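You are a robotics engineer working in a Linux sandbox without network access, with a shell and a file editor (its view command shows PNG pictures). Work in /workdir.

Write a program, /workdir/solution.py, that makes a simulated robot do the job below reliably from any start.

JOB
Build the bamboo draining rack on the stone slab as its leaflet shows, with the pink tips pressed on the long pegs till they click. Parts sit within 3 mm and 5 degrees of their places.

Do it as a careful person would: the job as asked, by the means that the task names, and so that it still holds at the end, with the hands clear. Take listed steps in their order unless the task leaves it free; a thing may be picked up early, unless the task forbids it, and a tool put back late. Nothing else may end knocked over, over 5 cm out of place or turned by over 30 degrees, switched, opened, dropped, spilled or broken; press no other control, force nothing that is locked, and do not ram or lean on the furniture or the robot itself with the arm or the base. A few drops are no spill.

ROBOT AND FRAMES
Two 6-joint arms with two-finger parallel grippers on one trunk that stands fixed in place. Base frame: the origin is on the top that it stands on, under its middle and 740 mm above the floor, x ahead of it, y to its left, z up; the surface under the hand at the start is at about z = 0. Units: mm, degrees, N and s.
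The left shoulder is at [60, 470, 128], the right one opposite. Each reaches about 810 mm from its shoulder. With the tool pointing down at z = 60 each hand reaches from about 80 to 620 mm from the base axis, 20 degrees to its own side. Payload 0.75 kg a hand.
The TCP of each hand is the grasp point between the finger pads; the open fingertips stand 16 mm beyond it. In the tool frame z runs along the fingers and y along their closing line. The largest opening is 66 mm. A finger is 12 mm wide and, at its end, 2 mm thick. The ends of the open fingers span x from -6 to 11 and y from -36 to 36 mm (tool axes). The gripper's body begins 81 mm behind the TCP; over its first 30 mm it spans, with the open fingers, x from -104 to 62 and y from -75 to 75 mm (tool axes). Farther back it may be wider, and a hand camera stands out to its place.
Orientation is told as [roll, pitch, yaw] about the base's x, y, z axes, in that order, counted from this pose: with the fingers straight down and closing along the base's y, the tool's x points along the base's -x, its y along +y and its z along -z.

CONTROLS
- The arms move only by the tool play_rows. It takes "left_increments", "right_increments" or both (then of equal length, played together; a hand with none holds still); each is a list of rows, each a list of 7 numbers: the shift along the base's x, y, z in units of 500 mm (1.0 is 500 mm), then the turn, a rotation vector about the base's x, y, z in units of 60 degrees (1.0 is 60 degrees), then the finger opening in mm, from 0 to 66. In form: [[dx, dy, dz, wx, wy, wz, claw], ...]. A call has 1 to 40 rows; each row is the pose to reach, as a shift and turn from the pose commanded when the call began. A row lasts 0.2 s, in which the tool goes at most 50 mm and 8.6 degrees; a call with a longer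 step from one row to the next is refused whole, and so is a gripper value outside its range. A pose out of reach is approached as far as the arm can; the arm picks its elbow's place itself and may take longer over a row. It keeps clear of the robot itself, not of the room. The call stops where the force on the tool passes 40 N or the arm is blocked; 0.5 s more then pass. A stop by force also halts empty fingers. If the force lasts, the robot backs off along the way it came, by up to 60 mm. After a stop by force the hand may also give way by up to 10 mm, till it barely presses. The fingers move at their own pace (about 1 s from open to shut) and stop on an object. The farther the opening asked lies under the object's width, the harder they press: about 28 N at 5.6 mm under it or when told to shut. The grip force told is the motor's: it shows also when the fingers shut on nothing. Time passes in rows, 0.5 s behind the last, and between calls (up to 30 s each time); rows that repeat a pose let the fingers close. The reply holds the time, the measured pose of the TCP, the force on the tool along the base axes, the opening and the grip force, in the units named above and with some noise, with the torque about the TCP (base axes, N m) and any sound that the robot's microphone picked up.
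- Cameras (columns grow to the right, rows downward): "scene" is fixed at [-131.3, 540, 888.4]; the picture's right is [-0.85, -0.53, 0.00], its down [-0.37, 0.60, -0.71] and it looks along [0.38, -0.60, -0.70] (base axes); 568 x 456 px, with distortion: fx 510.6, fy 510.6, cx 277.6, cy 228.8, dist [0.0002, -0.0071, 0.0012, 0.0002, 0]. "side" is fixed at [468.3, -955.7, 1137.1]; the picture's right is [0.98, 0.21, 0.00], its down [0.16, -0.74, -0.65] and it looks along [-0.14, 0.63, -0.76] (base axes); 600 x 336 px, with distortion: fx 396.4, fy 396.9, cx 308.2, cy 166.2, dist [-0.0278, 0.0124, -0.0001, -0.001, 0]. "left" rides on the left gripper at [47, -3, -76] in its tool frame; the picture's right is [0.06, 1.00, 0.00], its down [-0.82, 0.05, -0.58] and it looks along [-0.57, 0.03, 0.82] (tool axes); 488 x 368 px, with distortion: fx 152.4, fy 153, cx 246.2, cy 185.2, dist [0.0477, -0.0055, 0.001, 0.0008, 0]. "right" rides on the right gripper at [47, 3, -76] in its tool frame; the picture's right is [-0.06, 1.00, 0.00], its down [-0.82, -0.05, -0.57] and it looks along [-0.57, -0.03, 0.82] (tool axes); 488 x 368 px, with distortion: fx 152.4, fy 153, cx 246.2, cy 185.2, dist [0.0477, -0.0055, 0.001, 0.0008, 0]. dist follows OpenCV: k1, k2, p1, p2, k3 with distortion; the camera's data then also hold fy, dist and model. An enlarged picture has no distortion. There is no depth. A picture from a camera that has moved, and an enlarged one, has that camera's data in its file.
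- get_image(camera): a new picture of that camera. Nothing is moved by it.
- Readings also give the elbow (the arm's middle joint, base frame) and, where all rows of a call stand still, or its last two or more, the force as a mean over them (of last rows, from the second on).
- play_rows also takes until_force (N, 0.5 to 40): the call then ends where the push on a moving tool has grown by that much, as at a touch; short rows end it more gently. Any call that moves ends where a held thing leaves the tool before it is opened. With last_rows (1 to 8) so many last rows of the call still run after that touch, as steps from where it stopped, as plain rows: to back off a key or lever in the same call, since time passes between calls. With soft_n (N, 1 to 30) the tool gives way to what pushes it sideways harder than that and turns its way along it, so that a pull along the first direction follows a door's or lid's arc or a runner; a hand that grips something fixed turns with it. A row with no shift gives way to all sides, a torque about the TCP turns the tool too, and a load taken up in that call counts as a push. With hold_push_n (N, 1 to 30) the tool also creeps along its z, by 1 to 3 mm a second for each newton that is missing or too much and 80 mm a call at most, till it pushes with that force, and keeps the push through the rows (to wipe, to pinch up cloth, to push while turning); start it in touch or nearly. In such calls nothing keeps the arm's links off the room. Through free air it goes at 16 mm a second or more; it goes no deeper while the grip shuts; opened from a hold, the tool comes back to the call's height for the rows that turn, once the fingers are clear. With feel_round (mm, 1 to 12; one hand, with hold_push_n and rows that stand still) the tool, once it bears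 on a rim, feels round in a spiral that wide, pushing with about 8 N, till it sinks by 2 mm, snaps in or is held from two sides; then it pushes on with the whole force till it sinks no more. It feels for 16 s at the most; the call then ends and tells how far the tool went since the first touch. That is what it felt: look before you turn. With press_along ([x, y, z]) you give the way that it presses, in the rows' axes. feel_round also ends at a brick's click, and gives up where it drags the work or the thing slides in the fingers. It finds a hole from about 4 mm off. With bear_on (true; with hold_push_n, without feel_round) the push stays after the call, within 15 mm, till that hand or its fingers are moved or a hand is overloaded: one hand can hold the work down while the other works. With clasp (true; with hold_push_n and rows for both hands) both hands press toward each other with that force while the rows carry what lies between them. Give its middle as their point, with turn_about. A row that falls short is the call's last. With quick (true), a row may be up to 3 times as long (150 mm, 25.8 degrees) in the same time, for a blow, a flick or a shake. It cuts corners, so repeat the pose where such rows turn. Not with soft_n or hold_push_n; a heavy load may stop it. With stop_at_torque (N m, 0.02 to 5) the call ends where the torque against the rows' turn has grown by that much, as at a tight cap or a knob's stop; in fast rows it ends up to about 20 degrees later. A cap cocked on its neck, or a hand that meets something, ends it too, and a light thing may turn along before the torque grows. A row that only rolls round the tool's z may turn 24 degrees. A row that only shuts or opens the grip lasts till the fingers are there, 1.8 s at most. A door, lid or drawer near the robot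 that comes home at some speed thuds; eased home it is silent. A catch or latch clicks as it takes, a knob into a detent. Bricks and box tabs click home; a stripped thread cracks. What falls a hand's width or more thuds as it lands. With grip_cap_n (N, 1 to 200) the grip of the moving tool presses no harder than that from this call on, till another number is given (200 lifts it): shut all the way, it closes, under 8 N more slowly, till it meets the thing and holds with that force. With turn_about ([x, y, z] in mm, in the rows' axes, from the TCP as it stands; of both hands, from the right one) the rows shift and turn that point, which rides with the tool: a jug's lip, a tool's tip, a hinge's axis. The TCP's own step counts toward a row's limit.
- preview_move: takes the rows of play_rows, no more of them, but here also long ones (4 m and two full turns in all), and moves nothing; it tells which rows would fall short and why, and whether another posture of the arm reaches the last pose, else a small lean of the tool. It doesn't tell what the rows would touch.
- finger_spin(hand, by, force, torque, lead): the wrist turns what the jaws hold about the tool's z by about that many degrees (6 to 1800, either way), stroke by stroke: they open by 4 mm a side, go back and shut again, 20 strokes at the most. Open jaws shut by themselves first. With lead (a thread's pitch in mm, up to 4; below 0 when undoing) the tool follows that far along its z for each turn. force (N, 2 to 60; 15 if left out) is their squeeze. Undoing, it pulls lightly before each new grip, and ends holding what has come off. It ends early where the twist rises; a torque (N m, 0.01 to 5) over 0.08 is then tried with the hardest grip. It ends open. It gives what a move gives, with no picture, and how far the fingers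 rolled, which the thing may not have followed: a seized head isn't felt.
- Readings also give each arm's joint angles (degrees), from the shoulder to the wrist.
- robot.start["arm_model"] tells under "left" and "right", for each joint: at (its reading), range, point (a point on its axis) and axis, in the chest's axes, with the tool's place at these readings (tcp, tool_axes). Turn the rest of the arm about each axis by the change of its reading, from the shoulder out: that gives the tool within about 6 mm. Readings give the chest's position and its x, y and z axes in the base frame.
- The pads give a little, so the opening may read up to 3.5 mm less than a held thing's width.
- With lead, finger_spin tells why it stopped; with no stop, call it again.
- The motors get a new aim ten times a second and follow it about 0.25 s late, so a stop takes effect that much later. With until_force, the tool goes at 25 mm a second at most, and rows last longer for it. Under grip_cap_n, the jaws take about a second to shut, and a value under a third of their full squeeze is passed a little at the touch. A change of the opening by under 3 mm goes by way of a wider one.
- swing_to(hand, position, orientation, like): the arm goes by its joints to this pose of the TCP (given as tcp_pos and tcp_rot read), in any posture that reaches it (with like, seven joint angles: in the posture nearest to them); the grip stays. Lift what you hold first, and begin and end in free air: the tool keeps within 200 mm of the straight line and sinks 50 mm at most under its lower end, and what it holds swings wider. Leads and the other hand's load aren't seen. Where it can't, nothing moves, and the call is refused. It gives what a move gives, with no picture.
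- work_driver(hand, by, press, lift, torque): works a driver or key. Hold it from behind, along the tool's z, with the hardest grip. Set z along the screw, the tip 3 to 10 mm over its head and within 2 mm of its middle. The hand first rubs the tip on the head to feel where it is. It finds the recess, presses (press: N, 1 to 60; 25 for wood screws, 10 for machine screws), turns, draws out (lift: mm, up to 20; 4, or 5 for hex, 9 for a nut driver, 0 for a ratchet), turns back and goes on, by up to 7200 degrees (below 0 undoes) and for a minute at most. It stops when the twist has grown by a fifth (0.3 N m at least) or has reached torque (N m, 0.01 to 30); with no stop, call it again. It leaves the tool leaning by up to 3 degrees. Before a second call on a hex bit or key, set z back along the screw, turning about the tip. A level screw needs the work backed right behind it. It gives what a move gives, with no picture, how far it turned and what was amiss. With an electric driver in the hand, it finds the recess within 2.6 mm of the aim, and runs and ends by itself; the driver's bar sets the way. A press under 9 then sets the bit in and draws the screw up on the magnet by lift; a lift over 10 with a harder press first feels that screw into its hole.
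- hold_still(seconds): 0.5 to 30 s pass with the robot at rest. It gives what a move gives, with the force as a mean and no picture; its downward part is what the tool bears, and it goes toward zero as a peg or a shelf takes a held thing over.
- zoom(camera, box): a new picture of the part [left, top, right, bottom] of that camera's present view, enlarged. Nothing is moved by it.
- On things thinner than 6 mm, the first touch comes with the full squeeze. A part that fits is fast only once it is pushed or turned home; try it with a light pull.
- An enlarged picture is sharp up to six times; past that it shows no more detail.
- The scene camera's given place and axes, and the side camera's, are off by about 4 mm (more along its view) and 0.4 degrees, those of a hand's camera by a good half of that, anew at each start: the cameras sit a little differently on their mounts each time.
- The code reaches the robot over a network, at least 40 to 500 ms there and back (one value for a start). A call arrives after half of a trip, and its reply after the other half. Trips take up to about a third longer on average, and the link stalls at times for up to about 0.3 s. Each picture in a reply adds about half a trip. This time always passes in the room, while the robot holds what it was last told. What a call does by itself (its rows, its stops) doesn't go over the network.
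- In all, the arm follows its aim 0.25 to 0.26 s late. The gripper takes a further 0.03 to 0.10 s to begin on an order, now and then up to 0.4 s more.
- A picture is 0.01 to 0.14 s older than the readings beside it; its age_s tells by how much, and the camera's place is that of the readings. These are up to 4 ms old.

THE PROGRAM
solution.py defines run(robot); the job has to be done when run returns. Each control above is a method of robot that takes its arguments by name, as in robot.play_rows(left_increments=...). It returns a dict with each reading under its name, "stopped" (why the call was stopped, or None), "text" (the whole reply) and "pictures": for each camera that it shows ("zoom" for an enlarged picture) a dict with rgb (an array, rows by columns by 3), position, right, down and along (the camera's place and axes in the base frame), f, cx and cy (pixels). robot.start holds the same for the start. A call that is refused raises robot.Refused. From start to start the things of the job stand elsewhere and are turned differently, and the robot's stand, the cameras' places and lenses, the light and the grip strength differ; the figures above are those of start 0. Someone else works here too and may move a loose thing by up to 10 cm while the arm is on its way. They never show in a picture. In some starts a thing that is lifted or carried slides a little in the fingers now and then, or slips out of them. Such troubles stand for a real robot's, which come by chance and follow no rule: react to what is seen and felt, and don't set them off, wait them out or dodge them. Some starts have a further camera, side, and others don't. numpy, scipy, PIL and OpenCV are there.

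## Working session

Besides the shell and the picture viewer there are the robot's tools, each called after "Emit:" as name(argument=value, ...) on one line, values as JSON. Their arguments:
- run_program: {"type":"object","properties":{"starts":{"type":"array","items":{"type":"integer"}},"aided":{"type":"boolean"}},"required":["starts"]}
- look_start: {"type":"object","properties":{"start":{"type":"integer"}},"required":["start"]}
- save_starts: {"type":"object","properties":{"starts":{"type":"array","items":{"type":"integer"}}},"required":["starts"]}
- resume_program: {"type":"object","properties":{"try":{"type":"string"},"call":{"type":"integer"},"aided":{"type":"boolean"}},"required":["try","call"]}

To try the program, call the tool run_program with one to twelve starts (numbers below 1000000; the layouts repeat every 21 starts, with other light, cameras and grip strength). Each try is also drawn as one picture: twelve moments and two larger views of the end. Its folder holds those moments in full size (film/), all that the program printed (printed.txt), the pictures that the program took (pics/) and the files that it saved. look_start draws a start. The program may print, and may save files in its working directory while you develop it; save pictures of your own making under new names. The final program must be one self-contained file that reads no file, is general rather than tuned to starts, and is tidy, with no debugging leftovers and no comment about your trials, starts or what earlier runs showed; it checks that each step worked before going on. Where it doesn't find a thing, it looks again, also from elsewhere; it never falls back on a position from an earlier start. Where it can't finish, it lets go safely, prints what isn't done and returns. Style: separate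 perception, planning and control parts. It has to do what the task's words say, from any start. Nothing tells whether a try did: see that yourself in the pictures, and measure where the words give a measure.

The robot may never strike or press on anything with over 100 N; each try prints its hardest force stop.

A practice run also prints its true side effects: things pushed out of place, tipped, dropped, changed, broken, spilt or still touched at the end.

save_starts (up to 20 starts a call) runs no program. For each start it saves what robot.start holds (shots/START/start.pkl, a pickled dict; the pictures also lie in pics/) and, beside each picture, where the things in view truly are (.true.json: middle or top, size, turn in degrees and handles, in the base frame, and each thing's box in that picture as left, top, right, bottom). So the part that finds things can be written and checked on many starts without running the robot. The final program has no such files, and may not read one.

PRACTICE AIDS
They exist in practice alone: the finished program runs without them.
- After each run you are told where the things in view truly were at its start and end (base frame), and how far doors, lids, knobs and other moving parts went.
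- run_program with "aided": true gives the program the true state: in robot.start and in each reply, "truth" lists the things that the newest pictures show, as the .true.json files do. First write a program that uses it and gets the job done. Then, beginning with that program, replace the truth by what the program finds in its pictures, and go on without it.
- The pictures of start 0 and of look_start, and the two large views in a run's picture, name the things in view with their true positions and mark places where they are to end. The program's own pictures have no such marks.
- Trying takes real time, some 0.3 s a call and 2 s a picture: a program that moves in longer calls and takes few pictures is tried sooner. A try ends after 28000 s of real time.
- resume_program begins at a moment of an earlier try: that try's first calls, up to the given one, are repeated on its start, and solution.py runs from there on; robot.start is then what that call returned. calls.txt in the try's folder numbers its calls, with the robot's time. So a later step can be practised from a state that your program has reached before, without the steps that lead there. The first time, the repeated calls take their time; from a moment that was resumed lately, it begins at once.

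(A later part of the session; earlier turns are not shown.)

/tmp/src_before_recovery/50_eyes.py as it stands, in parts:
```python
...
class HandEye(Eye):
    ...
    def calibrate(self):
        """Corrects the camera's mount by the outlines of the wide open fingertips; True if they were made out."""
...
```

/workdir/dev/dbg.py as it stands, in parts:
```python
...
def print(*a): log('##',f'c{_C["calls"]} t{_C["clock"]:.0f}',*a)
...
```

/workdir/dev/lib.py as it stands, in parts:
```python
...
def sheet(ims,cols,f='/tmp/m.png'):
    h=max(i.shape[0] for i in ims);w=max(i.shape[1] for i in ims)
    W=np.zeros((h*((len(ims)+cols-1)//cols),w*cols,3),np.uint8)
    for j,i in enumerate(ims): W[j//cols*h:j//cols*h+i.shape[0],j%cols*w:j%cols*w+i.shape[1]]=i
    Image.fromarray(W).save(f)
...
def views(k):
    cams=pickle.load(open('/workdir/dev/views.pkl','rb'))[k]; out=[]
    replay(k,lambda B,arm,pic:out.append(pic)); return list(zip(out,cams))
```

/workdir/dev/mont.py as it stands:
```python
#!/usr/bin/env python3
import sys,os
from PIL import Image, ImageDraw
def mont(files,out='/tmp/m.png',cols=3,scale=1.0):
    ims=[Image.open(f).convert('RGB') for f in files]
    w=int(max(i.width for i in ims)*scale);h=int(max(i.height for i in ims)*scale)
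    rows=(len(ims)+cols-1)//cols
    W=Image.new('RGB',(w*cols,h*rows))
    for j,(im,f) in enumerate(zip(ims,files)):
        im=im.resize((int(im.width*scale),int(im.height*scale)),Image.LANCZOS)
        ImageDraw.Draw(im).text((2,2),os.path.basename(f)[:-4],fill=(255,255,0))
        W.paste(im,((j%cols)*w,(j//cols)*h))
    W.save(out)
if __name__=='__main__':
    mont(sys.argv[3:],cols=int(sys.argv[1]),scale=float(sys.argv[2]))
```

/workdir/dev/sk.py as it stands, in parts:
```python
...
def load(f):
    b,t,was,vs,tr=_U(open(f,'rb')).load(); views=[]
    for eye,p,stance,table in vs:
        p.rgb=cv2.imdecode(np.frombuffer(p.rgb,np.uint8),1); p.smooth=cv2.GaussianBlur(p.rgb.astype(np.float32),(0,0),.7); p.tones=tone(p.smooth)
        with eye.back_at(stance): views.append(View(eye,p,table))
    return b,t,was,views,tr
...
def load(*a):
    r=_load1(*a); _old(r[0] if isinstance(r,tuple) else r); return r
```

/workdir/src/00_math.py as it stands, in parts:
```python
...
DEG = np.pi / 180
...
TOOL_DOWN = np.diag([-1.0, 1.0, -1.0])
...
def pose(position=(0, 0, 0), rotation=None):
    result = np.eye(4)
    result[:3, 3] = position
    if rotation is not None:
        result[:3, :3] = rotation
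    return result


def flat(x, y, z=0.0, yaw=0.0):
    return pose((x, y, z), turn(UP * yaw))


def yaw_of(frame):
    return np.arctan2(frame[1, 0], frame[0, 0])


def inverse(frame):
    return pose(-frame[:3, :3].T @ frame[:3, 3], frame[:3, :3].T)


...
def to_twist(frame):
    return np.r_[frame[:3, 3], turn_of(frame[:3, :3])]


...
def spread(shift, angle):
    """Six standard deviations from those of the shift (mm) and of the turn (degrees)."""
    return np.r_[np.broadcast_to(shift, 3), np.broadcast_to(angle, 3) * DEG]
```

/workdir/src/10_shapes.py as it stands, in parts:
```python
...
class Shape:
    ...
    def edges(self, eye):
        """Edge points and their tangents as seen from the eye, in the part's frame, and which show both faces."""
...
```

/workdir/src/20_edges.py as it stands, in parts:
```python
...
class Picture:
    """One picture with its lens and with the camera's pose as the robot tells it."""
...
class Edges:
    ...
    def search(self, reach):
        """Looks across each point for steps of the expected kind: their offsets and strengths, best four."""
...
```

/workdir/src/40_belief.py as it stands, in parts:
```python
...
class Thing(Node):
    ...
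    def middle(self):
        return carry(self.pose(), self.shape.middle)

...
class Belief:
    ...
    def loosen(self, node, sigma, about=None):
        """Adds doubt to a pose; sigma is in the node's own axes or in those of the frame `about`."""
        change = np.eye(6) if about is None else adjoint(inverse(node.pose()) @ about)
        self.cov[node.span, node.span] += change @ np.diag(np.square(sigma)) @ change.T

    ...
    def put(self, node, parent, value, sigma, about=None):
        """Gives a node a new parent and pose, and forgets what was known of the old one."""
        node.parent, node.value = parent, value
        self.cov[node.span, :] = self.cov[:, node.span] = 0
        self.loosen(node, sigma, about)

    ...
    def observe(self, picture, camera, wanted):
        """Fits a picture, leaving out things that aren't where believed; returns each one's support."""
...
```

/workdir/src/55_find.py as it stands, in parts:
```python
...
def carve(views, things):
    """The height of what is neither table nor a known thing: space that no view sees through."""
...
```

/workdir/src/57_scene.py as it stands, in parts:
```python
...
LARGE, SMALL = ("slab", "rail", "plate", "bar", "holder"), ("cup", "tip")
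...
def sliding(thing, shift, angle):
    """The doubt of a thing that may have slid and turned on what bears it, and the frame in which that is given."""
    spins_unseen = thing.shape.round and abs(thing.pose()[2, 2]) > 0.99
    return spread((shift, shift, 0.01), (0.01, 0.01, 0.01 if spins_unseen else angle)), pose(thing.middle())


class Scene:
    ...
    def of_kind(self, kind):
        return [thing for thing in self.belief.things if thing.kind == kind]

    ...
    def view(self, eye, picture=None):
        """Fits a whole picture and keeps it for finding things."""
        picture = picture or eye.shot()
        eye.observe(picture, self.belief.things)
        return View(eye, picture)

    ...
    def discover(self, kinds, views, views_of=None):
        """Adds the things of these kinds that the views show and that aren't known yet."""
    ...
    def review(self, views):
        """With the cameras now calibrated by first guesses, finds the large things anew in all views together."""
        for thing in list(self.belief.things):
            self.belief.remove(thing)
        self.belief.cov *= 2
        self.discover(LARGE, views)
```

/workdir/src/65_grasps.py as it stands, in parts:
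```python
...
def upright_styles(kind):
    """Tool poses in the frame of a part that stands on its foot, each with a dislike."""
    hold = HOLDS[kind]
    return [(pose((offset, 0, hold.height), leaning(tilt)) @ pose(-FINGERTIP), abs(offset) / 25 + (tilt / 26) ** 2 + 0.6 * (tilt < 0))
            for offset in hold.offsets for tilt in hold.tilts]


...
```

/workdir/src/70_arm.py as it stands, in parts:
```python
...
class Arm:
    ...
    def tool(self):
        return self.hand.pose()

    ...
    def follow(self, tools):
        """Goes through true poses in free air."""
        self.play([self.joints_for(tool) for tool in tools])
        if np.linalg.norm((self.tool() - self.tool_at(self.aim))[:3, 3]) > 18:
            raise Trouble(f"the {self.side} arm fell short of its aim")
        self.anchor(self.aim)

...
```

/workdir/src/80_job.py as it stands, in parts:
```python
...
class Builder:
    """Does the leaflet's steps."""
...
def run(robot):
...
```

View /tmp/m.png

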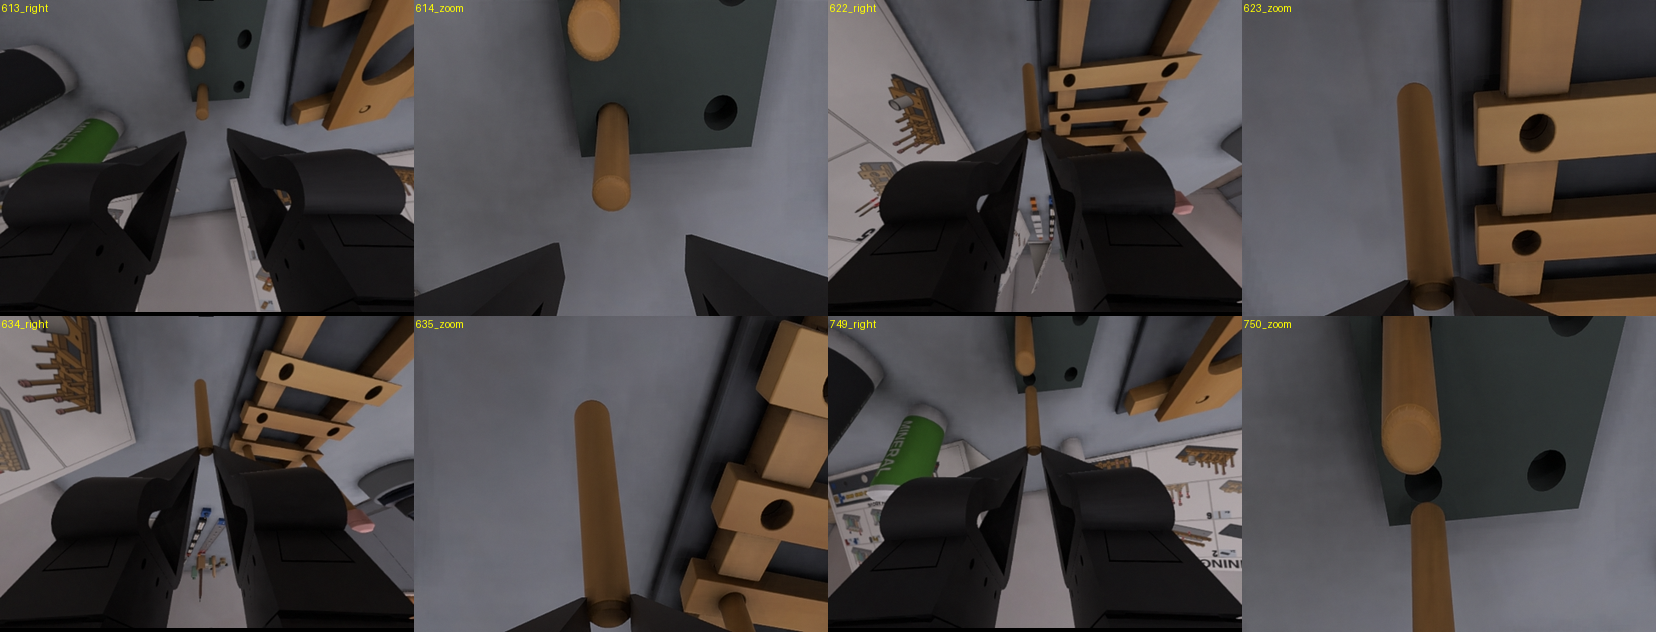

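```bash
cd /workdir/runs/035_start74/pics && python3 /workdir/dev/mont.py 4 0.85 113_*.png 131_*.png 149_*.png 167_*.png 185_*.png 203_*.png 222_*.png 241_*.png 259_*.png 277_*.png 293_*.png 317_*.png
```

```text
(no output)
```

View /tmp/m.png

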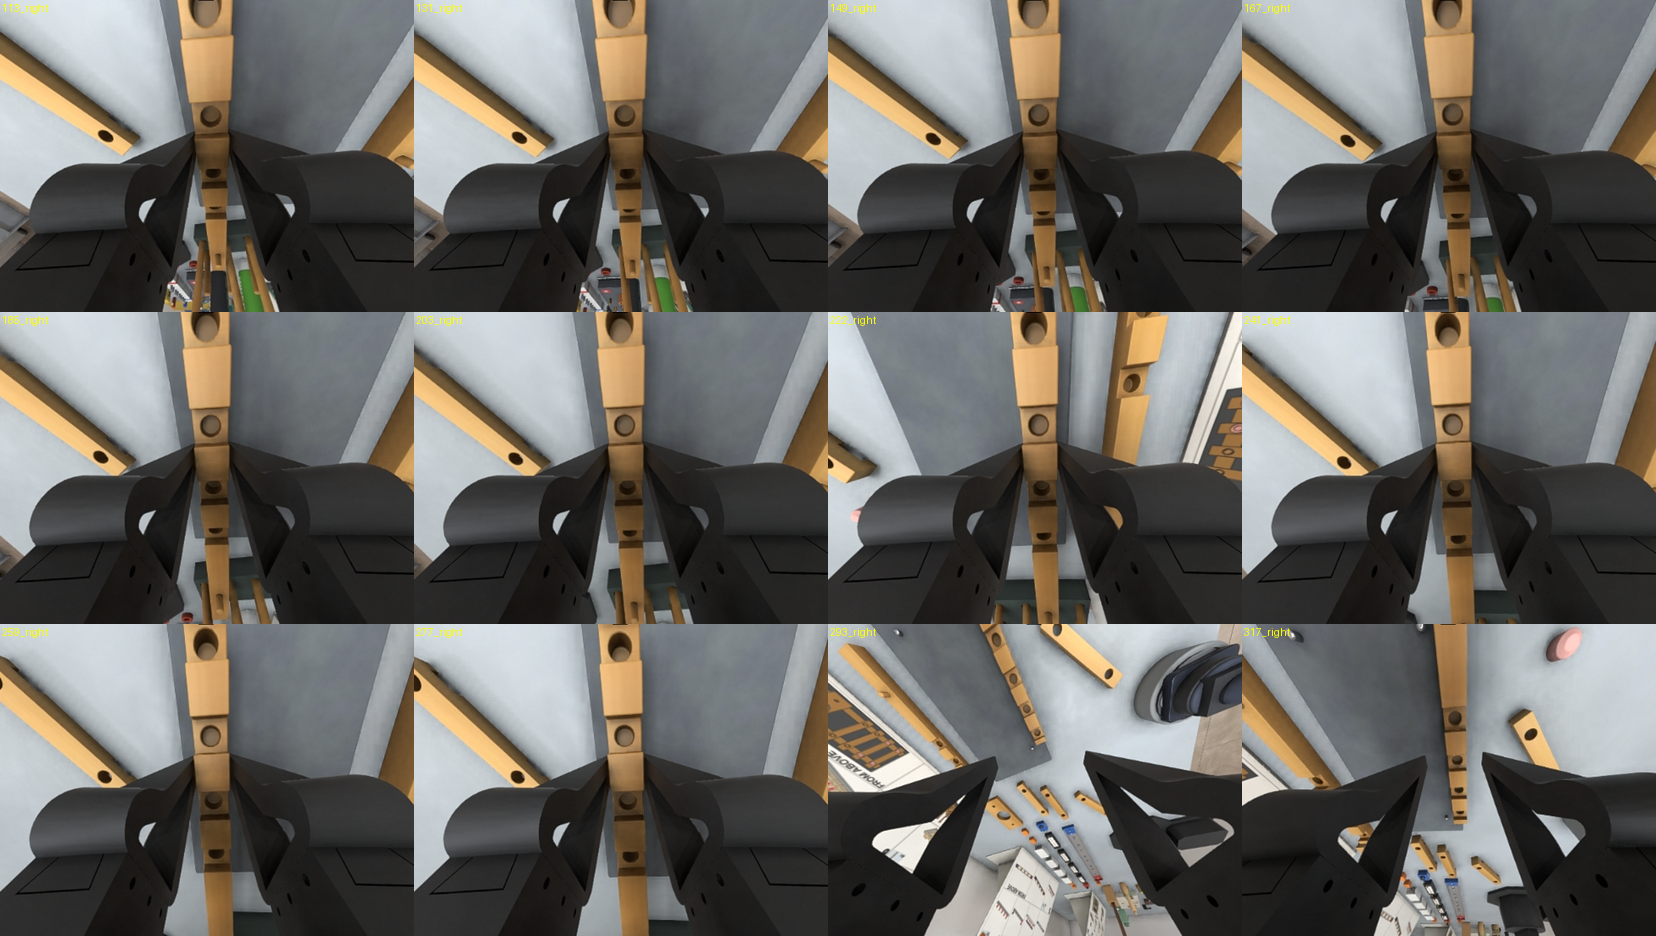

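```bash
cd /workdir/runs/035_start74/pics && ls | grep png | awk -F_ '$1>=560' | sed 's/.png//; s/_zoom/z/; s/_right/r/; s/_left/l/' | tr '\n' ' '
```

```text
561r 562z 566r 567z 568z 571r 572z 573z 577r 578z 579z 582r 583z 586r 587z 593r 594z 600r 601z 606r 607z 615r 621l 622z 630r 631z 639r 640z 643r 644z 648r 649z 653r 654z 657r 658z 660z 668z 673r 674z 679r 680z 681z 684r 685z 686z 689r 690z 691z 694r 695z 700r 701z 706r 707z 708z 711r 712z 713z 716r 717z 720r 721z 727r 728z 732r 733z 734z 737r 738z 739z 742r 743z 744z 747r 748z 751r 752z 758r 759z 763r 764z 765z 768r 769z 770z 773r 774z 775z 778r 779z 782r 783z 787r 788z 794r 795z 800r 801z 804r 805z 807z 816z 821r 822z 826r 827z 828z 831r 832z 833z 836r 837z 838z 
```

```bash
cd /workdir/runs/035_start74/pics && python3 /workdir/dev/mont.py 5 0.7 561_*.png 562_*.png 578_*.png 583_*.png 587_*.png 594_*.png 601_*.png 607_*.png 631_*.png 640_*.png 673_*.png 674_*.png 680_*.png 691_*.png 695_*.png 701_*.png 721_*.png 728_*.png 752_*.png 759_*.png
```

```text
(no output)
```

View /tmp/m.png

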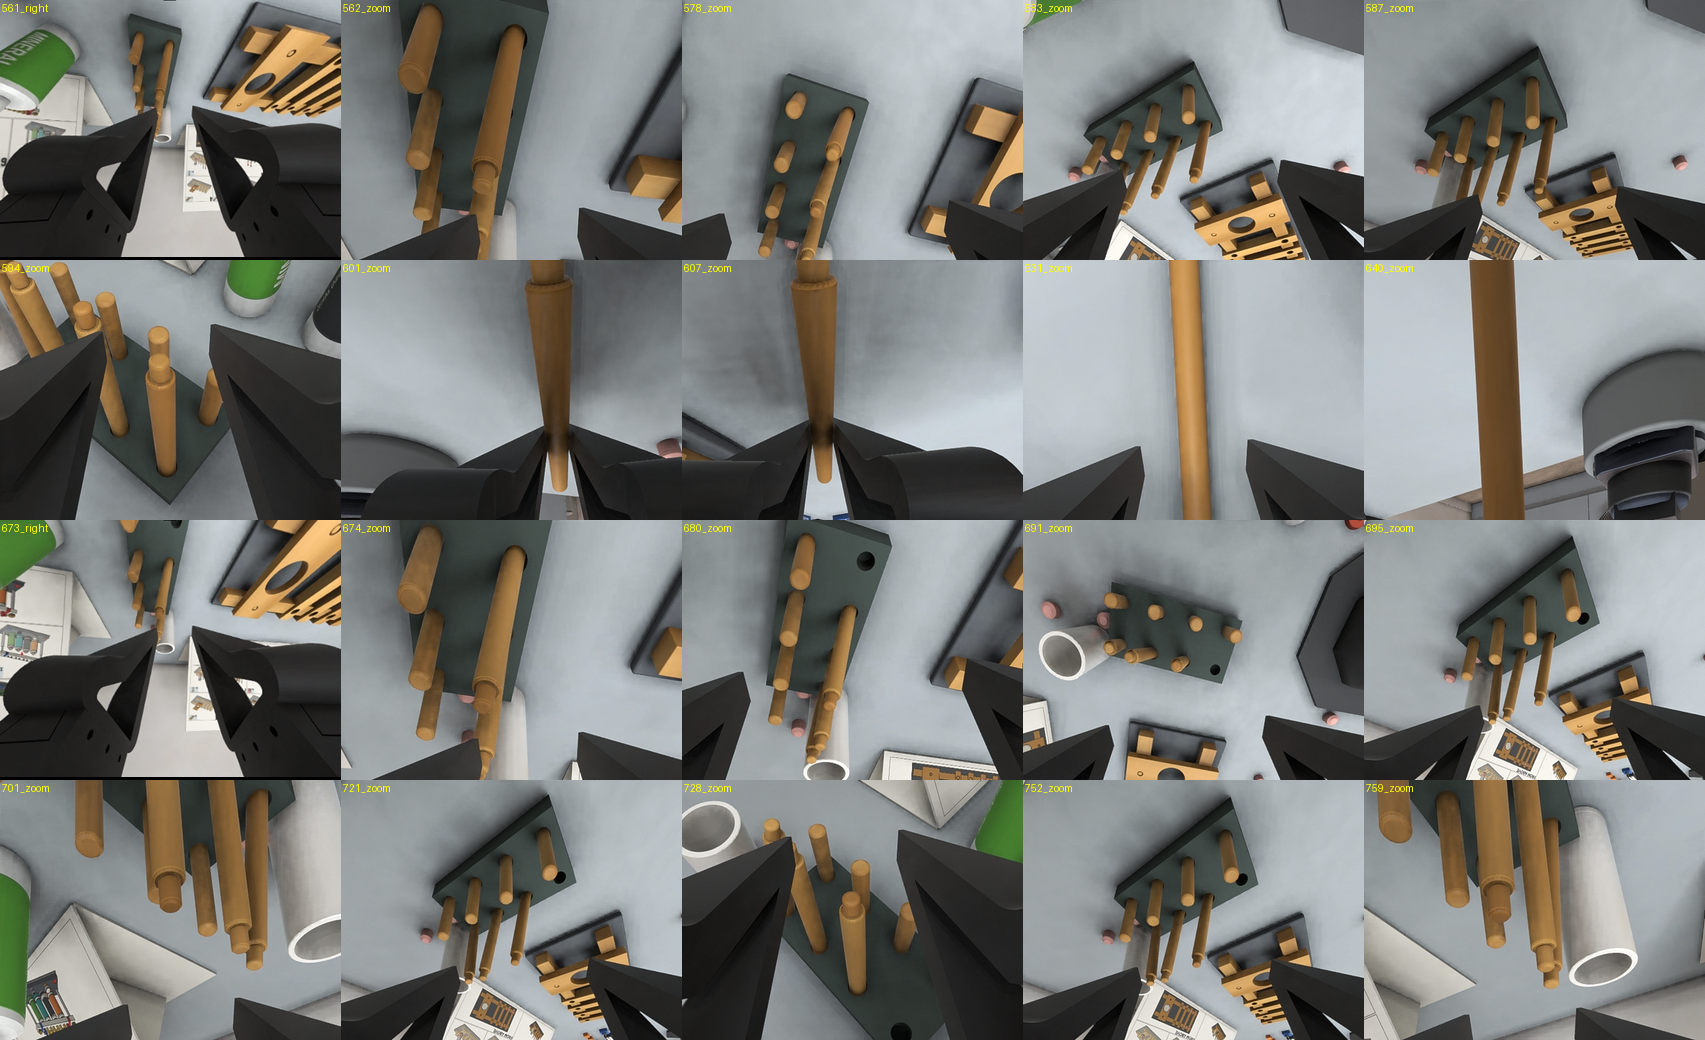

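Emit:
save_starts(starts=[74,76])

```text
shots/74: start.pkl, pics/000_scene.true.json, pics/000_right.true.json, pics/000_left.true.json, pics/000_side.true.json
shots/76: start.pkl, pics/000_scene.true.json, pics/000_right.true.json, pics/000_left.true.json, pics/000_side.true.json
```

```bash
cd /workdir && cat dev/lib.py | head -30; cat runs/035_start74/pics/116_zoom.json; cat runs/035_start74/pics/113_right.json; ls runs/035_start74/pics | grep png | awk -F_ '$1<=100' | sed 's/.png//; s/_zoom/z/; s/_right/r/; s/_left/l/' | tr '\n' ' '; cat src/10_shapes.py | sed -n 1,240p
```

```text
import os; os.environ['OMP_NUM_THREADS']='1'; os.environ['OPENBLAS_NUM_THREADS']='1'
import sys,json,glob,pickle,time,numpy as np,cv2
from PIL import Image
for _f in sorted(glob.glob('/workdir/src/*.py')): exec(compile(open(_f).read(),_f,'exec'))
np.set_printoptions(precision=2,suppress=True,linewidth=170)
def rd(r,side): return pose(r[side+'_tcp_pos'],Rotation.from_euler('xyz',r[side+'_tcp_rot'],degrees=True).as_matrix()@TOOL_DOWN)
def sheet(ims,cols,f='/tmp/m.png'):
    h=max(i.shape[0] for i in ims);w=max(i.shape[1] for i in ims)
    W=np.zeros((h*((len(ims)+cols-1)//cols),w*cols,3),np.uint8)
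    for j,i in enumerate(ims): W[j//cols*h:j//cols*h+i.shape[0],j%cols*w:j%cols*w+i.shape[1]]=i
    Image.fromarray(W).save(f)
def plot(series,f='/tmp/m.png',w=1500,h=150):
    ims=[]
    for name,ys in series:
        ys=[np.asarray(y,float) for y in ys]; lo=min(np.nanmin(y) for y in ys); hi=max(np.nanmax(y) for y in ys)+1e-9
        im=np.full((h,w,3),255,np.uint8); cv2.rectangle(im,(0,0),(w-1,h-1),(0,0,0))
        Y=lambda v:int(h-8-(v-lo)/(hi-lo)*(h-16))
        if lo<0<hi: cv2.line(im,(0,Y(0)),(w,Y(0)),(200,200,200))
        for y,c in zip(ys,[(0,0,255),(255,0,0),(0,160,0),(200,0,200),(0,170,170),(120,120,0)]):
            pts=[(int(10+i*(w-20)/max(1,len(y)-1)),Y(v)) for i,v in enumerate(y) if np.isfinite(v)]
            for a,b in zip(pts,pts[1:]): cv2.line(im,a,b,c,1,cv2.LINE_AA)
            for a in pts: cv2.circle(im,a,2,c,-1)
        cv2.putText(im,f'{name} [{lo:.2f},{hi:.2f}]',(4,14),0,.5,(0,0,0)); ims.append(im)
    sheet(ims,1,f)
def truth(k):
    th={}
    for f in glob.glob(f'/workdir/shots/{k}/pics/*.true.json'):
        for t in json.load(open(f))['things']: th[(t['name'],tuple(t['centre']))]=t
    return truth_of(th.values())
def truth_of(things):
{"position": [267.6, -109.5, 123.0], "right": [0.9808, -0.1939, -0.0218], "down": [-0.1427, -0.789, 0.5976], "along": [-0.1331, -0.583, -0.8015], "f": 327.3, "cx": 233.6, "cy": 352.3, "age_s": 0.117}{"position": [266.3, -111.5, 137.0], "right": [0.979, -0.2026, -0.0232], "down": [-0.1484, -0.7855, 0.6008], "along": [-0.1399, -0.5848, -0.7991], "f": 152.4, "cx": 246.2, "cy": 185.2, "fy": 153.0, "dist": [0.0477, -0.0055, 0.001, 0.0008, 0], "model": "radial", "age_s": 0.129}000l 000r 000_scene 000_side 006z 007r 011z 012r 016z 017r 021r 026r 031r 034r 038z 039r 045l 050l 053l 057z 058l 061z 062l 069r 070z 074r 075z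 080r 081z 085r 086z 090r 091z 097r 098z 
# ======================================================================== perception: shapes

def tone(rgb):
    """Brightness and two hues on a log scale, so that exposure and colour cast only shift them."""
    logs = np.log(np.asarray(rgb, np.float32) + 10)
    return logs @ np.array([[1 / 6, 1, -0.7], [1 / 6, 0, 1.4], [1 / 6, -1, -0.7]], np.float32)


TABLE, STONE, BAMBOO, PINK, WHITE, GREEN, STEEL = range(7)
TONES = tone([(150, 152, 155), (88, 90, 94), (205, 152, 85), (210, 145, 140), (215, 212, 208),
              (58, 68, 64), (150, 150, 150)])


class Shape:
    """A rigid part as boxes and upright cones, with points along the edges that it can show."""

    STEP = 1.5

    def __init__(self, material):
        self.material = material
        self.boxes, self.cones, self.holes, self.rows = [], [], [], []

    def add_box(self, low, high):
        self.boxes.append((low, high))

    def add_point(self, corner, along, face, other, fillet):
        """A point of the edge, rounded by the fillet, between two faces with the given normals."""
        face, other = np.array(face, float), np.array(other, float)
        self.rows.append(np.r_[corner - fillet * (face + other) / (1 + face @ other), along, face, other, fillet, 0])

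    def add_line(self, start, end, face, other, fillet, margin=1.0):
        start, end = np.array(start, float), np.array(end, float)
        along = unit(end - start)
        for s in np.arange(margin + self.STEP / 2, np.linalg.norm(end - start) - margin, self.STEP):
            self.add_point(start + s * along, along, face, other, fillet)

    def add_ring(self, x, y, z, radius, face=(0, 1), other=(0, 1), fillet=0.0):
        """A circular edge; the normals of its faces are given as (outward, upward)."""
        count = int(max(12, 2 * np.pi * radius / self.STEP))
        for angle in np.arange(count) * 2 * np.pi / count:
            out = np.array([np.cos(angle), np.sin(angle), 0])
            self.add_point(out * radius + (x, y, z), np.cross(UP, out), out * face[0] + UP * face[1],
                           out * other[0] + UP * other[1], fillet)

    def add_hole(self, x, y, z, radius, through=1e4):
        self.holes.append((x, y, z, radius, through))
        self.add_ring(x, y, z, radius)

    def add_turned(self, x, y, profile, material=None):
        """A turned solid from its profile of (radius, height, fillet), bottom first."""
        normals = [(0, -1)]
        for (r0, z0, f0), (r1, z1, f1) in zip(profile, profile[1:]):
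            normals.append(unit(np.array([z1 - z0, r0 - r1], float)))
            if z1 > z0:
                self.cones.append((x, y, r0, z0, r1, z1, self.material if material is None else material))
            if z1 > z0 and r0 == r1:
                for z in np.arange(z0 + f0 + self.STEP / 2, z1 - f1, self.STEP):
                    self.rows += [np.r_[x, y, z, UP, np.zeros(6), r0, side] for side in (-1, 1)]
        for (radius, z, fillet), face, other in zip(profile, normals, normals[1:] + [(0, 1)]):
            self.add_ring(x, y, z, radius, face, other, fillet)

    def add_prism(self, outline, half_width, fillet):
        """The edges of an anticlockwise outline in x and z, drawn out along y."""
        corners = np.array([(x, 0, z) for x, z in outline], float)
        across = np.array([0.0, 1.0, 0.0])
        for before, here, after in zip(np.roll(corners, 1, 0), corners, np.roll(corners, -1, 0)):
            face, last = unit(np.cross(across, after - here)), unit(np.cross(across, here - before))
            for side in (-across, across):
                self.add_line(here + side * half_width, after + side * half_width, face, side, fillet)
            if last @ (after - here) < 0:
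                self.add_line(here - across * half_width, here + across * half_width, face, last, fillet)

    def add_block(self, half_length, half_width, height, fillet):
        self.add_box((-half_length, -half_width, 0), (half_length, half_width, height))
        self.add_prism([(-half_length, 0), (half_length, 0), (half_length, height), (-half_length, height)],
                       half_width, fillet)

    def finish(self):
        self.rows = np.array(self.rows)
        self.rank = (np.arange(len(self.rows)) * 0.381966) % 1
        self.fillet = np.where(self.rows[:, 13] == 0, self.rows[:, 12], 0)
        self.boxes = np.array(self.boxes, float).reshape(-1, 2, 3)
        corners = [c for box in self.boxes for c in box]
        for x, y, r0, z0, r1, z1, _ in self.cones:
            corners += [(x - max(r0, r1), y - max(r0, r1), z0), (x + max(r0, r1), y + max(r0, r1), z1)]
        self.low, self.high = np.min(corners, 0), np.max(corners, 0)
        self.round = not len(self.boxes)
        low, high = (self.low, self.high) if self.round else (self.boxes[:, 0].min(0), self.boxes[:, 1].max(0))
        self.middle, self.size = (low + high) / 2, high - low
        return self

    def edges(self, eye):
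        """Edge points and their tangents as seen from the eye, in the part's frame, and which show both faces."""
        centre, along, face, other = (self.rows[:, i:i + 3] for i in (0, 3, 6, 9))
        radius, side = self.rows[:, 12:13], self.rows[:, 13:14]
        sight = eye - centre
        normal, outward = unit(np.cross(along, sight)), unit(face + other)
        normal *= np.where(side != 0, side, np.sign(np.sum(normal * outward, 1, keepdims=True)))
        both = (np.sum(face * sight, 1) > 0) & (np.sum(other * sight, 1) > 0)
        normal[both] = outward[both]
        return centre + radius * normal, along, both & (np.sum(face * other, 1) < 0.99)

    @staticmethod
    def enter(low, high, eye, rays):
        """Which rays meet a box, at what distance and through the face of which axis."""
        a, b = (low - eye) / rays, (high - eye) / rays
        near, far = np.minimum(a, b), np.maximum(a, b)
        first = np.maximum(np.maximum(near[:, 0], near[:, 1]), near[:, 2])
        last = np.minimum(np.minimum(far[:, 0], far[:, 1]), far[:, 2])
        return (first < last) & (last > 0), first, near

    def cast(self, eye, rays):
        """For each ray: distance to the first hit, the normal there (none in a hole) and the material."""
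        depth = np.full(len(rays), np.inf)
        normal = np.zeros((len(rays), 3))
        material = np.full(len(rays), self.material)
        for low, high in self.boxes:
            meets, first, near = self.enter(low, high, eye, rays)
            hit = np.flatnonzero(meets & (first < depth))
            depth[hit], normal[hit] = first[hit], -np.eye(3)[near[hit].argmax(1)] * np.sign(rays[hit])
        for x, y, r0, z0, r1, z1, stuff in self.cones:
            origin = eye - (x, y, z0)
            slope = (r1 - r0) / (z1 - z0)
            base = r0 + slope * origin[2]
            a = rays[:, 0] ** 2 + rays[:, 1] ** 2 - (slope * rays[:, 2]) ** 2
            b = rays[:, :2] @ origin[:2] - base * slope * rays[:, 2]
            square = b * b - a * (origin[:2] @ origin[:2] - base * base)
            wall = (-b - np.sqrt(np.abs(square))) / np.where(np.abs(a) < 1e-12, 1e-12, a)
            height = origin[2] + wall * rays[:, 2]
            hit = (square > 0) & (height > 0) & (height < z1 - z0) & (wall > 0) & (wall < depth)
            outward = unit(origin[:2] + wall[hit, None] * rays[hit, :2])
            depth[hit], material[hit] = wall[hit], stuff
            normal[hit] = unit(np.c_[outward, np.full(len(outward), -slope)])
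            for level, radius, sign in ((z1 - z0, r1, 1), (0, r0, -1)):
                lid = (level - origin[2]) / rays[:, 2]
                inside = np.sum((origin[:2] + lid[:, None] * rays[:, :2]) ** 2, 1) < radius ** 2
                hit = inside & (lid > 0) & (lid < depth)
                depth[hit], normal[hit], material[hit] = lid[hit], UP * sign, stuff
        hit = np.flatnonzero(np.isfinite(depth))
        points = eye + depth[hit, None] * rays[hit]
        for x, y, z, radius, through in self.holes:
            inside = (np.hypot(points[:, 0] - x, points[:, 1] - y) < radius) & (np.abs(points[:, 2] - z) < 0.1)
            normal[hit[inside]] = 0
            leave = points[inside] - rays[hit[inside]] / rays[hit[inside], 2:] * through
            depth[hit[inside][np.hypot(leave[:, 0] - x, leave[:, 1] - y) < radius]] = np.inf
        return depth, normal, material


SLAB_TOP, PIN_HEIGHT, PIN_X, GAUGE = 14.0, 8.0, 112.5, 50.0
RAIL_HEIGHT, NOTCH_FLOOR, NOTCHES, DOWEL_X, DOWEL_HEIGHT = 24.0, 16.0, (-135.0, -90.0, -45.0, 0.0), 95.0, 13.0
BAR_HEIGHT, BAR_LAP, PLATE_HEIGHT = 20.0, 6.0, 14.0
LONG_PEG, SHORT_PEG, SPIGOT, PEG_FOOT = 125.0, 80.0, 10.0, 20.0
HOLDER_TOP, HOLDER_FLOOR = 26.0, 6.0
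HOLDER_HOLES = [flat(x, y, HOLDER_FLOOR) for y in (22, -22) for x in (-61.5, -20.5, 20.5, 61.5)]
TIP_RADIUS, TIP_HEIGHT = 8.5, 18.5
CUP_RADIUS, CUP_HEIGHT = 21.7, 105.0
EASED = 0.6


def slab_shape():
    shape = Shape(STONE)
    shape.add_box((-160, -80, 4), (160, 80, SLAB_TOP))
    for s in (-1, 1):
        shape.add_line((-160, s * 80, SLAB_TOP), (160, s * 80, SLAB_TOP), UP, (0, s, 0), 2.5, 6)
        shape.add_line((s * 160, -80, SLAB_TOP), (s * 160, 80, SLAB_TOP), UP, (s, 0, 0), 2.5, 6)
        for x in (-PIN_X, PIN_X):
            shape.add_turned(x, s * GAUGE, [(3, SLAB_TOP, 0), (3, SLAB_TOP + PIN_HEIGHT, 1)], STEEL)
    return shape.finish()


def rail_shape():
    shape = Shape(BAMBOO)
    outline, ends = [(-155, 0), (155, 0), (155, RAIL_HEIGHT)], [155]
    for x in NOTCHES[::-1]:
        high, low = x + 10.35, x - 10.35
        outline += [(high, RAIL_HEIGHT), (high, NOTCH_FLOOR), (low, NOTCH_FLOOR), (low, RAIL_HEIGHT)]
        ends += [high, low]
        shape.add_hole(x, 0, NOTCH_FLOOR, 6.5)
    shape.add_prism(outline + [(-155, RAIL_HEIGHT)], 11, EASED)
    shape.add_box((-155, -11, 0), (155, 11, NOTCH_FLOOR))
    for high, low in np.reshape(ends + [-155], (-1, 2)):
        shape.add_box((low, -11, 0), (high, 11, RAIL_HEIGHT))
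    shape.add_turned(DOWEL_X, 0, [(4, RAIL_HEIGHT, 0), (4, RAIL_HEIGHT + DOWEL_HEIGHT, 1.2)])
    return shape.finish()


def bar_shape():
    shape = Shape(BAMBOO)
    outline = [(72, 0), (72, BAR_HEIGHT), (-72, BAR_HEIGHT), (-72, 0)]
    for x in (-GAUGE, GAUGE):
        outline += [(x - 11.5, 0), (x - 11.5, BAR_LAP), (x + 11.5, BAR_LAP), (x + 11.5, 0)]
        shape.add_hole(x, 0, BAR_HEIGHT, 6.5, BAR_HEIGHT - BAR_LAP)
    shape.add_prism(outline, 10, EASED)
    shape.add_box((-72, -10, BAR_LAP), (72, 10, BAR_HEIGHT))
    for low, high in ((-72, -GAUGE - 11.5), (11.5 - GAUGE, GAUGE - 11.5), (GAUGE + 11.5, 72)):
        shape.add_box((low, -10, 0), (high, 10, BAR_LAP))
    return shape.finish()


def plate_shape():
    shape = Shape(BAMBOO)
    shape.add_block(72, 29, PLATE_HEIGHT, EASED)
    for x, radius in ((-GAUGE, 4.6), (0, 22.4), (GAUGE, 4.6)):
        shape.add_hole(x, 0, PLATE_HEIGHT, radius, PLATE_HEIGHT)
    return shape.finish()


def peg_shape(length):
    shape = Shape(BAMBOO)
    neck = length - SPIGOT
    top = [(6, neck, 1.0), (4, neck, 0), (4, length, 1.2)] if length == LONG_PEG else [(6, length, 1.8)]
    shape.add_turned(0, 0, [(6, 0, 1.8)] + top)
    return shape.finish()


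def holder_shape():
    shape = Shape(GREEN)
    shape.add_block(75.5, 37, HOLDER_TOP, 0.0)
    return shape.finish()


def tip_shape():
    shape = Shape(PINK)
    shape.add_turned(0, 0, [(TIP_RADIUS, 0, 0.5), (TIP_RADIUS, TIP_HEIGHT - 4, 0.5), (4.5, TIP_HEIGHT, 0.5)])
    shape.add_hole(0, 0, 0, 4.6)
    return shape.finish()


def cup_shape():
    shape = Shape(WHITE)
    shape.add_turned(0, 0, [(CUP_RADIUS, 0, 2), (CUP_RADIUS, CUP_HEIGHT, 0.6)])
    shape.add_hole(0, 0, CUP_HEIGHT, 18)
    return shape.finish()


SHAPES = {"slab": slab_shape(), "rail": rail_shape(), "bar": bar_shape(), "plate": plate_shape(),
          "long peg": peg_shape(LONG_PEG), "short peg": peg_shape(SHORT_PEG), "holder": holder_shape(),
          "tip": tip_shape(), "cup": cup_shape()}
```

```bash
cd /workdir && cat > dev/rp.py <<'E'
# offline replay of a plain run's saved pictures:  b=replay('035_start74');  p=shot(b,n,side,opening)
exec(open('/workdir/dev/sk.py').read())
class Fake:
    class Refused(Exception): pass
    def __init__(s,run):
        s.dir=f'/workdir/runs/{run}/pics/'; s.start=pickle.load(open(f'/workdir/shots/{run.split("start")[-1]}/start.pkl','rb')); s.n=None
        s.names={int(f[:-4].split('_')[0]):f[:-4].split('_')[1] for f in os.listdir(s.dir) if f.endswith('.png') and not f.startswith('000')}
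    def data(s):
        base=s.dir+f'{s.n:03}_{s.names[s.n]}'; d=json.load(open(base+'.json')); d['rgb']=np.array(Image.open(base+'.png').convert('RGB')); return d
    def get_image(s,camera): return {'pictures':{camera:s.data()}}
    def zoom(s,camera,box): return {'pictures':{'zoom':s.data()}}
def side_of(b,n):
    nm=b.fake.names
    ks=sorted(nm); i=ks.index(n)
    if nm[n]=='zoom' and i+1<len(ks) and ks[i+1]==n+1 and nm[ks[i+1]]!='zoom': return nm[ks[i+1]]
    while nm[ks[i]]=='zoom': i-=1
    return nm[ks[i]]
def arm_of(b,n): return b.arms[side_of(b,n)=='left']
def shot(b,n,opening=66):
    e=arm_of(b,n).eye; b.fake.n=n; e.opening=opening
    e.follow(Picture(b.fake.data()).told@inverse(e.told),opening); return e.shot()
def replay(run):
    f=Fake(run); b=Builder(f); b.fake=f; views=[]; ks=sorted(f.names)
    while len(views)<13:
        n=ks.pop(0); e=arm_of(b,n).eye
        if f.names[n]=='zoom': shot(b,n); e.calibrate()
        else: views.append(b.scene.view(e,shot(b,n))); b.scene.discover(LARGE,views[-1:])
    b.scene.review(views); views+=[b.scene.view(e,e.wide) for e in b.eyes]; b.scene.strangers=carve(views,b.belief.things); b.views=views
    b.scene.discover(SMALL,views)
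    return b
def overlay(b,eye,picture,k=1.0,label=''):
    im=cv2.resize(picture.rgb,None,fx=k,fy=k,interpolation=cv2.INTER_CUBIC); e=b.belief.edges(picture,eye.node,b.belief.things)
    off,st=e.search(4); met=np.any((st>0)&(np.abs(off)<.4+2.2*e.noise[:,None]),1)
    for px,ok in zip(e.pixels,met): cv2.circle(im,tuple((((px+.5)*k-.5)*16).astype(int)),16,(0,255,0) if ok else (255,0,0),-1,cv2.LINE_AA,4)
    cv2.putText(im,label,(4,im.shape[0]-8),0,.6,(255,255,0)); return im
def tw(T): return to_twist(T)/spread(1,1)
E
cat > /tmp/r74.py <<'E'
exec(open('/workdir/dev/rp.py').read())
b=replay('035_start74'); arm=b.arms[0]; e=arm.eye
for t in b.belief.things:
    if t.parent is None: print(t.kind,t.middle(),round(yaw_of(t.pose())/DEG,2))
for n in (69,74,80,85,90): e.observe(shot(b,n),b.belief.things)
rail=max(b.scene.of_kind('rail'),key=lambda t:t.middle()[0]); slab=b.scene.of_kind('slab')[0]
b.belief.loosen(rail,*sliding(rail,1.2,.5))
for n in (97,98): e.observe(shot(b,n,42),b.belief.things)
shot(b,108,21)
grasp=upright_styles('rail')
print('rail',rail.middle(),yaw_of(rail.pose())/DEG,'slab',slab.middle(),yaw_of(slab.pose())/DEG)
print('tool in slab',tw(inverse(slab.pose())@arm.tool()@pose(rotation=TOOL_DOWN)))
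best=None
for g,_ in grasp:
  for spin in (0,np.pi):
    h=inverse(flat(0,0,0,spin)@g); w=inverse(slab.pose())@arm.tool()@h
    if w[0,0]>.99 and w[2,2]>.99: best=h
b.belief.put(rail,arm.hand,best,spread((1.0,.35,1.0),(.5,1.2,.5)),arm.tool()); arm.held=rail
ims=[]
groups=[(108,109),(113,114),(116,),(127,128),(131,132),(135,),(145,146),(149,150),(153,),(163,164),(167,168),(171,)]
for i,g in enumerate(groups):
    ps=[shot(b,n,21) for n in g]
    if len(g)==2:
        s=2 if i%3==0 else .5
        b.belief.loosen(rail,spread((s,.1,s),(.2,1.3*s,.2)),arm.tool())
        if i%3==1: b.belief.loosen(slab,*sliding(slab,.8,.25))
    sup=[e.observe(p,b.belief.things) for p in ps]
    print(g,[round(s.get(rail,-1),2) for s in sup],[round(s.get(slab,-1),2) for s in sup],'rail in slab',tw(inverse(slab.pose())@rail.pose()),'in hand',tw(inverse(best)@rail.value),'slab',slab.middle()[:2],round(yaw_of(slab.pose())/DEG,2))
    if i in(1,2,4): ims+=[overlay(b,e,p,1.2,str(n)) for p,n in zip(ps,g)]
sheet(ims,3)
E
time python3 /tmp/r74.py
```

```text
slab [ 310.75 -131.78    9.  ] -92.2
rail [ 481.33 -133.75   12.  ] -89.9
rail [ 440.33 -112.15   12.  ] -90.78
plate [454.45 145.31   7.  ] -86.88
bar [ 125.55 -111.75   10.  ] -55.01
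bar [179.41 227.08  10.  ] -61.17
bar [284.51 172.46  10.  ] -83.79
bar [335.36 129.77  10.  ] -83.73
holder [ 249.04 -371.76   13.  ] 4.89
cup [ 428.5  -391.88   52.5 ] -0.0
tip [  77.86 -355.4     9.25] -0.0
tip [ 363.01 -396.67    9.25] -0.0
tip [ 142.56 -221.26    9.25] -0.0
tip [ 484.6  -422.12    9.25] 0.0
rail [ 485.89 -135.56   12.  ] -89.74479824311223 slab [ 311.14 -131.95    9.  ] -92.15250407942743
tool in slab [  21.96 -118.09   63.98    0.11    0.64   -0.07]
(108, 109) [0.65, 0.65] [-1, -1] rail in slab [  -0.03 -117.87   42.68    0.09    1.52   -0.09] in hand [ 0.65 -0.15 -1.33 -0.05  0.85  0.  ] slab [ 311.15 -131.96] -92.15
(113, 114) [0.58, 0.88] [0.95, 1.0] rail in slab [  2.7  -52.45  40.19  -0.13  -0.23  -0.74] in hand [ 0.86 -0.06 -1.42 -0.11  0.54 -0.3 ] slab [ 311.14 -131.52] -92.22
(116,) [0.9] [1.0] rail in slab [  0.32 -51.07  26.2   -0.05  -0.    -0.19] in hand [ 0.86 -0.04 -1.36 -0.11  0.56 -0.31] slab [ 311.17 -131.51] -92.23
(127, 128) [0.68, 0.73] [-1, -1] rail in slab [   3.44 -118.4    37.5    -0.27   -1.98    0.23] in hand [ 1.08 -0.05 -1.86 -0.17 -1.33 -0.27] slab [ 311.17 -131.49] -92.23
(131, 132) [0.57, 0.86] [0.95, 1.0] rail in slab [  1.76 -52.11  40.21  -0.19  -0.62  -0.22] in hand [ 1.26 -0.06 -1.86 -0.23 -1.79 -0.31] slab [ 311.19 -131.21] -92.23
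(135,) [0.83] [1.0] rail in slab [ -0.25 -50.39  25.85   0.1    0.09  -0.  ] in hand [ 1.25 -0.04 -1.8  -0.23 -1.77 -0.32] slab [ 311.16 -131.2 ] -92.21
(145, 146) [0.7, 0.69] [-1, -1] rail in slab [   2.61 -118.88   38.46   -0.31   -2.      0.21] in hand [ 1.49 -0.04 -2.18 -0.26 -3.63 -0.39] slab [ 311.16 -131.13] -92.21
(149, 150) [0.55, 0.88] [0.98, 1.0] rail in slab [  1.93 -52.39  40.41   0.06  -0.54  -0.08] in hand [ 1.68 -0.07 -2.29 -0.31 -4.06 -0.4 ] slab [ 311.15 -130.87] -92.21
(153,) [0.86] [1.0] rail in slab [  1.34 -50.51  25.31   0.02  -0.26   0.12] in hand [ 1.66 -0.05 -2.23 -0.29 -4.03 -0.41] slab [ 311.19 -130.86] -92.22
(163, 164) [0.64, 0.67] [-1, -1] rail in slab [   1.76 -118.24   37.34   -0.08   -2.26    0.14] in hand [ 1.93 -0.1  -2.63 -0.3  -6.12 -0.25] slab [ 311.2  -130.84] -92.22
(167, 168) [0.55, 0.87] [0.96, 1.0] rail in slab [  1.52 -52.16  40.38  -0.19  -0.71  -0.08] in hand [ 2.1  -0.11 -2.68 -0.35 -6.55 -0.26] slab [ 311.25 -130.91] -92.22
(171,) [0.88] [1.0] rail in slab [ -1.37 -51.28  26.02  -0.09   0.14  -0.02] in hand [ 2.1  -0.09 -2.64 -0.33 -6.52 -0.27] slab [ 311.26 -130.9 ] -92.21
real	0m21.493s
user	0m20.196s
sys	0m1.207s
```

View /tmp/m.png

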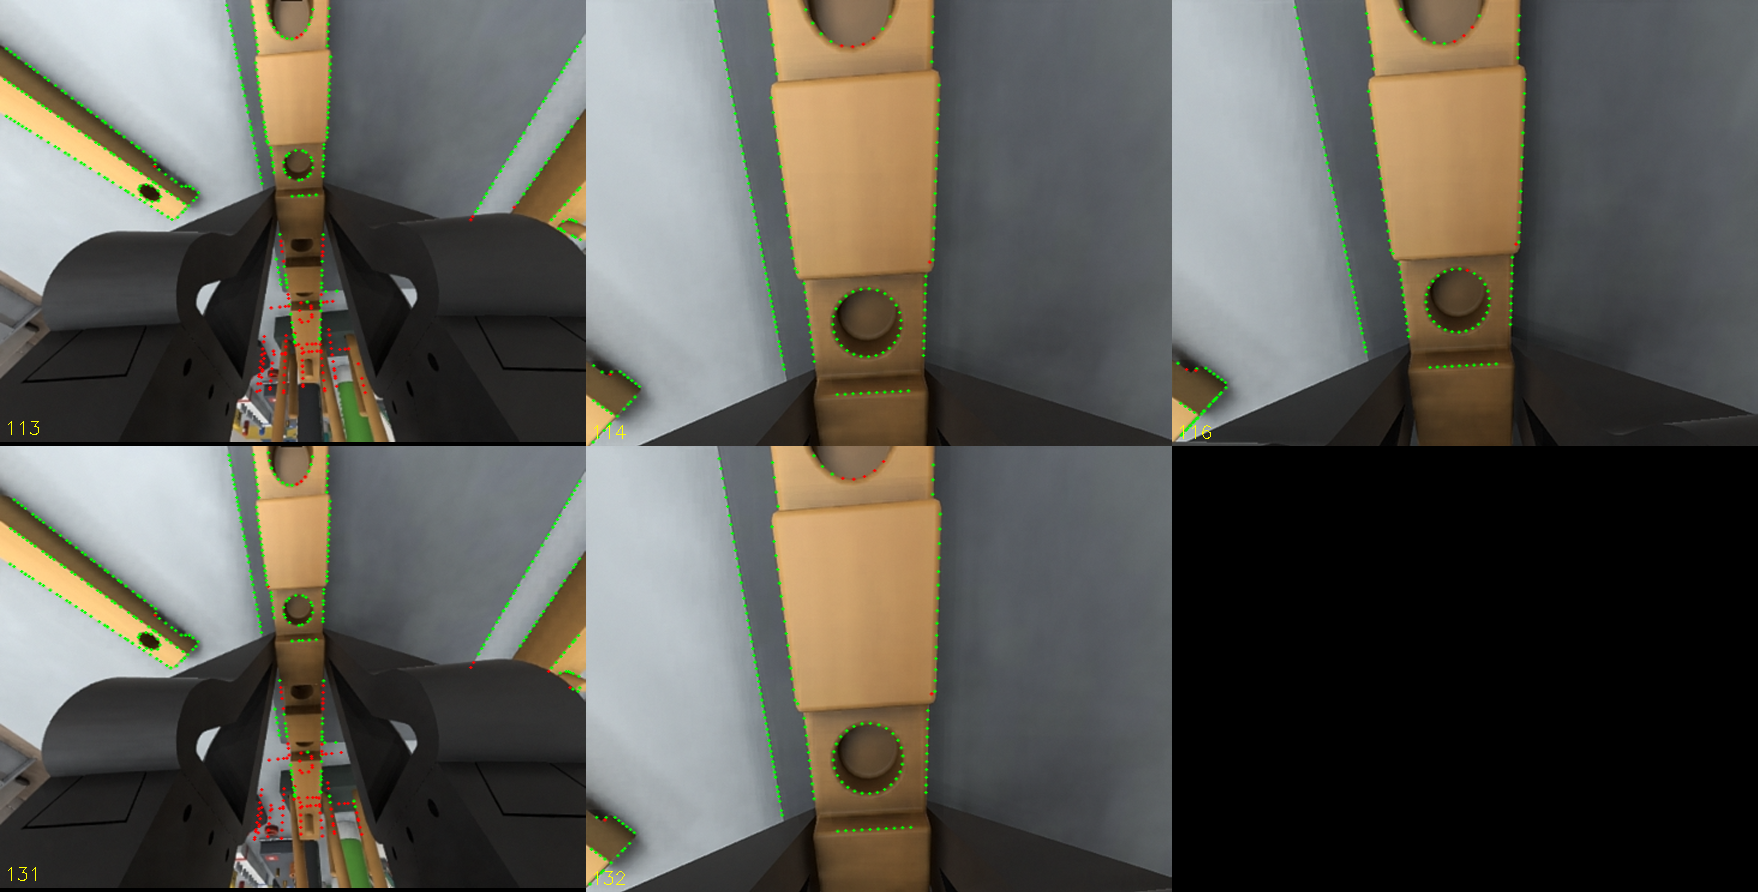

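Emit:
save_starts(starts=[20,75,77,78,79,80,81,82])

```text
shots/20: start.pkl, pics/000_scene.true.json, pics/000_right.true.json, pics/000_left.true.json, pics/000_side.true.json
shots/75: start.pkl, pics/000_scene.true.json, pics/000_right.true.json, pics/000_left.true.json, pics/000_side.true.json
shots/77: start.pkl, pics/000_scene.true.json, pics/000_right.true.json, pics/000_left.true.json, pics/000_side.true.json
shots/78: start.pkl, pics/000_scene.true.json, pics/000_right.true.json, pics/000_left.true.json, pics/000_side.true.json
shots/79: start.pkl, pics/000_scene.true.json, pics/000_right.true.json, pics/000_left.true.json, pics/000_side.true.json
shots/80: start.pkl, pics/000_scene.true.json, pics/000_right.true.json, pics/000_left.true.json, pics/000_side.true.json
shots/81: start.pkl, pics/000_scene.true.json, pics/000_right.true.json, pics/000_left.true.json, pics/000_side.true.json
shots/82: start.pkl, pics/000_scene.true.json, pics/000_right.true.json, pics/000_left.true.json, pics/000_side.true.json
```

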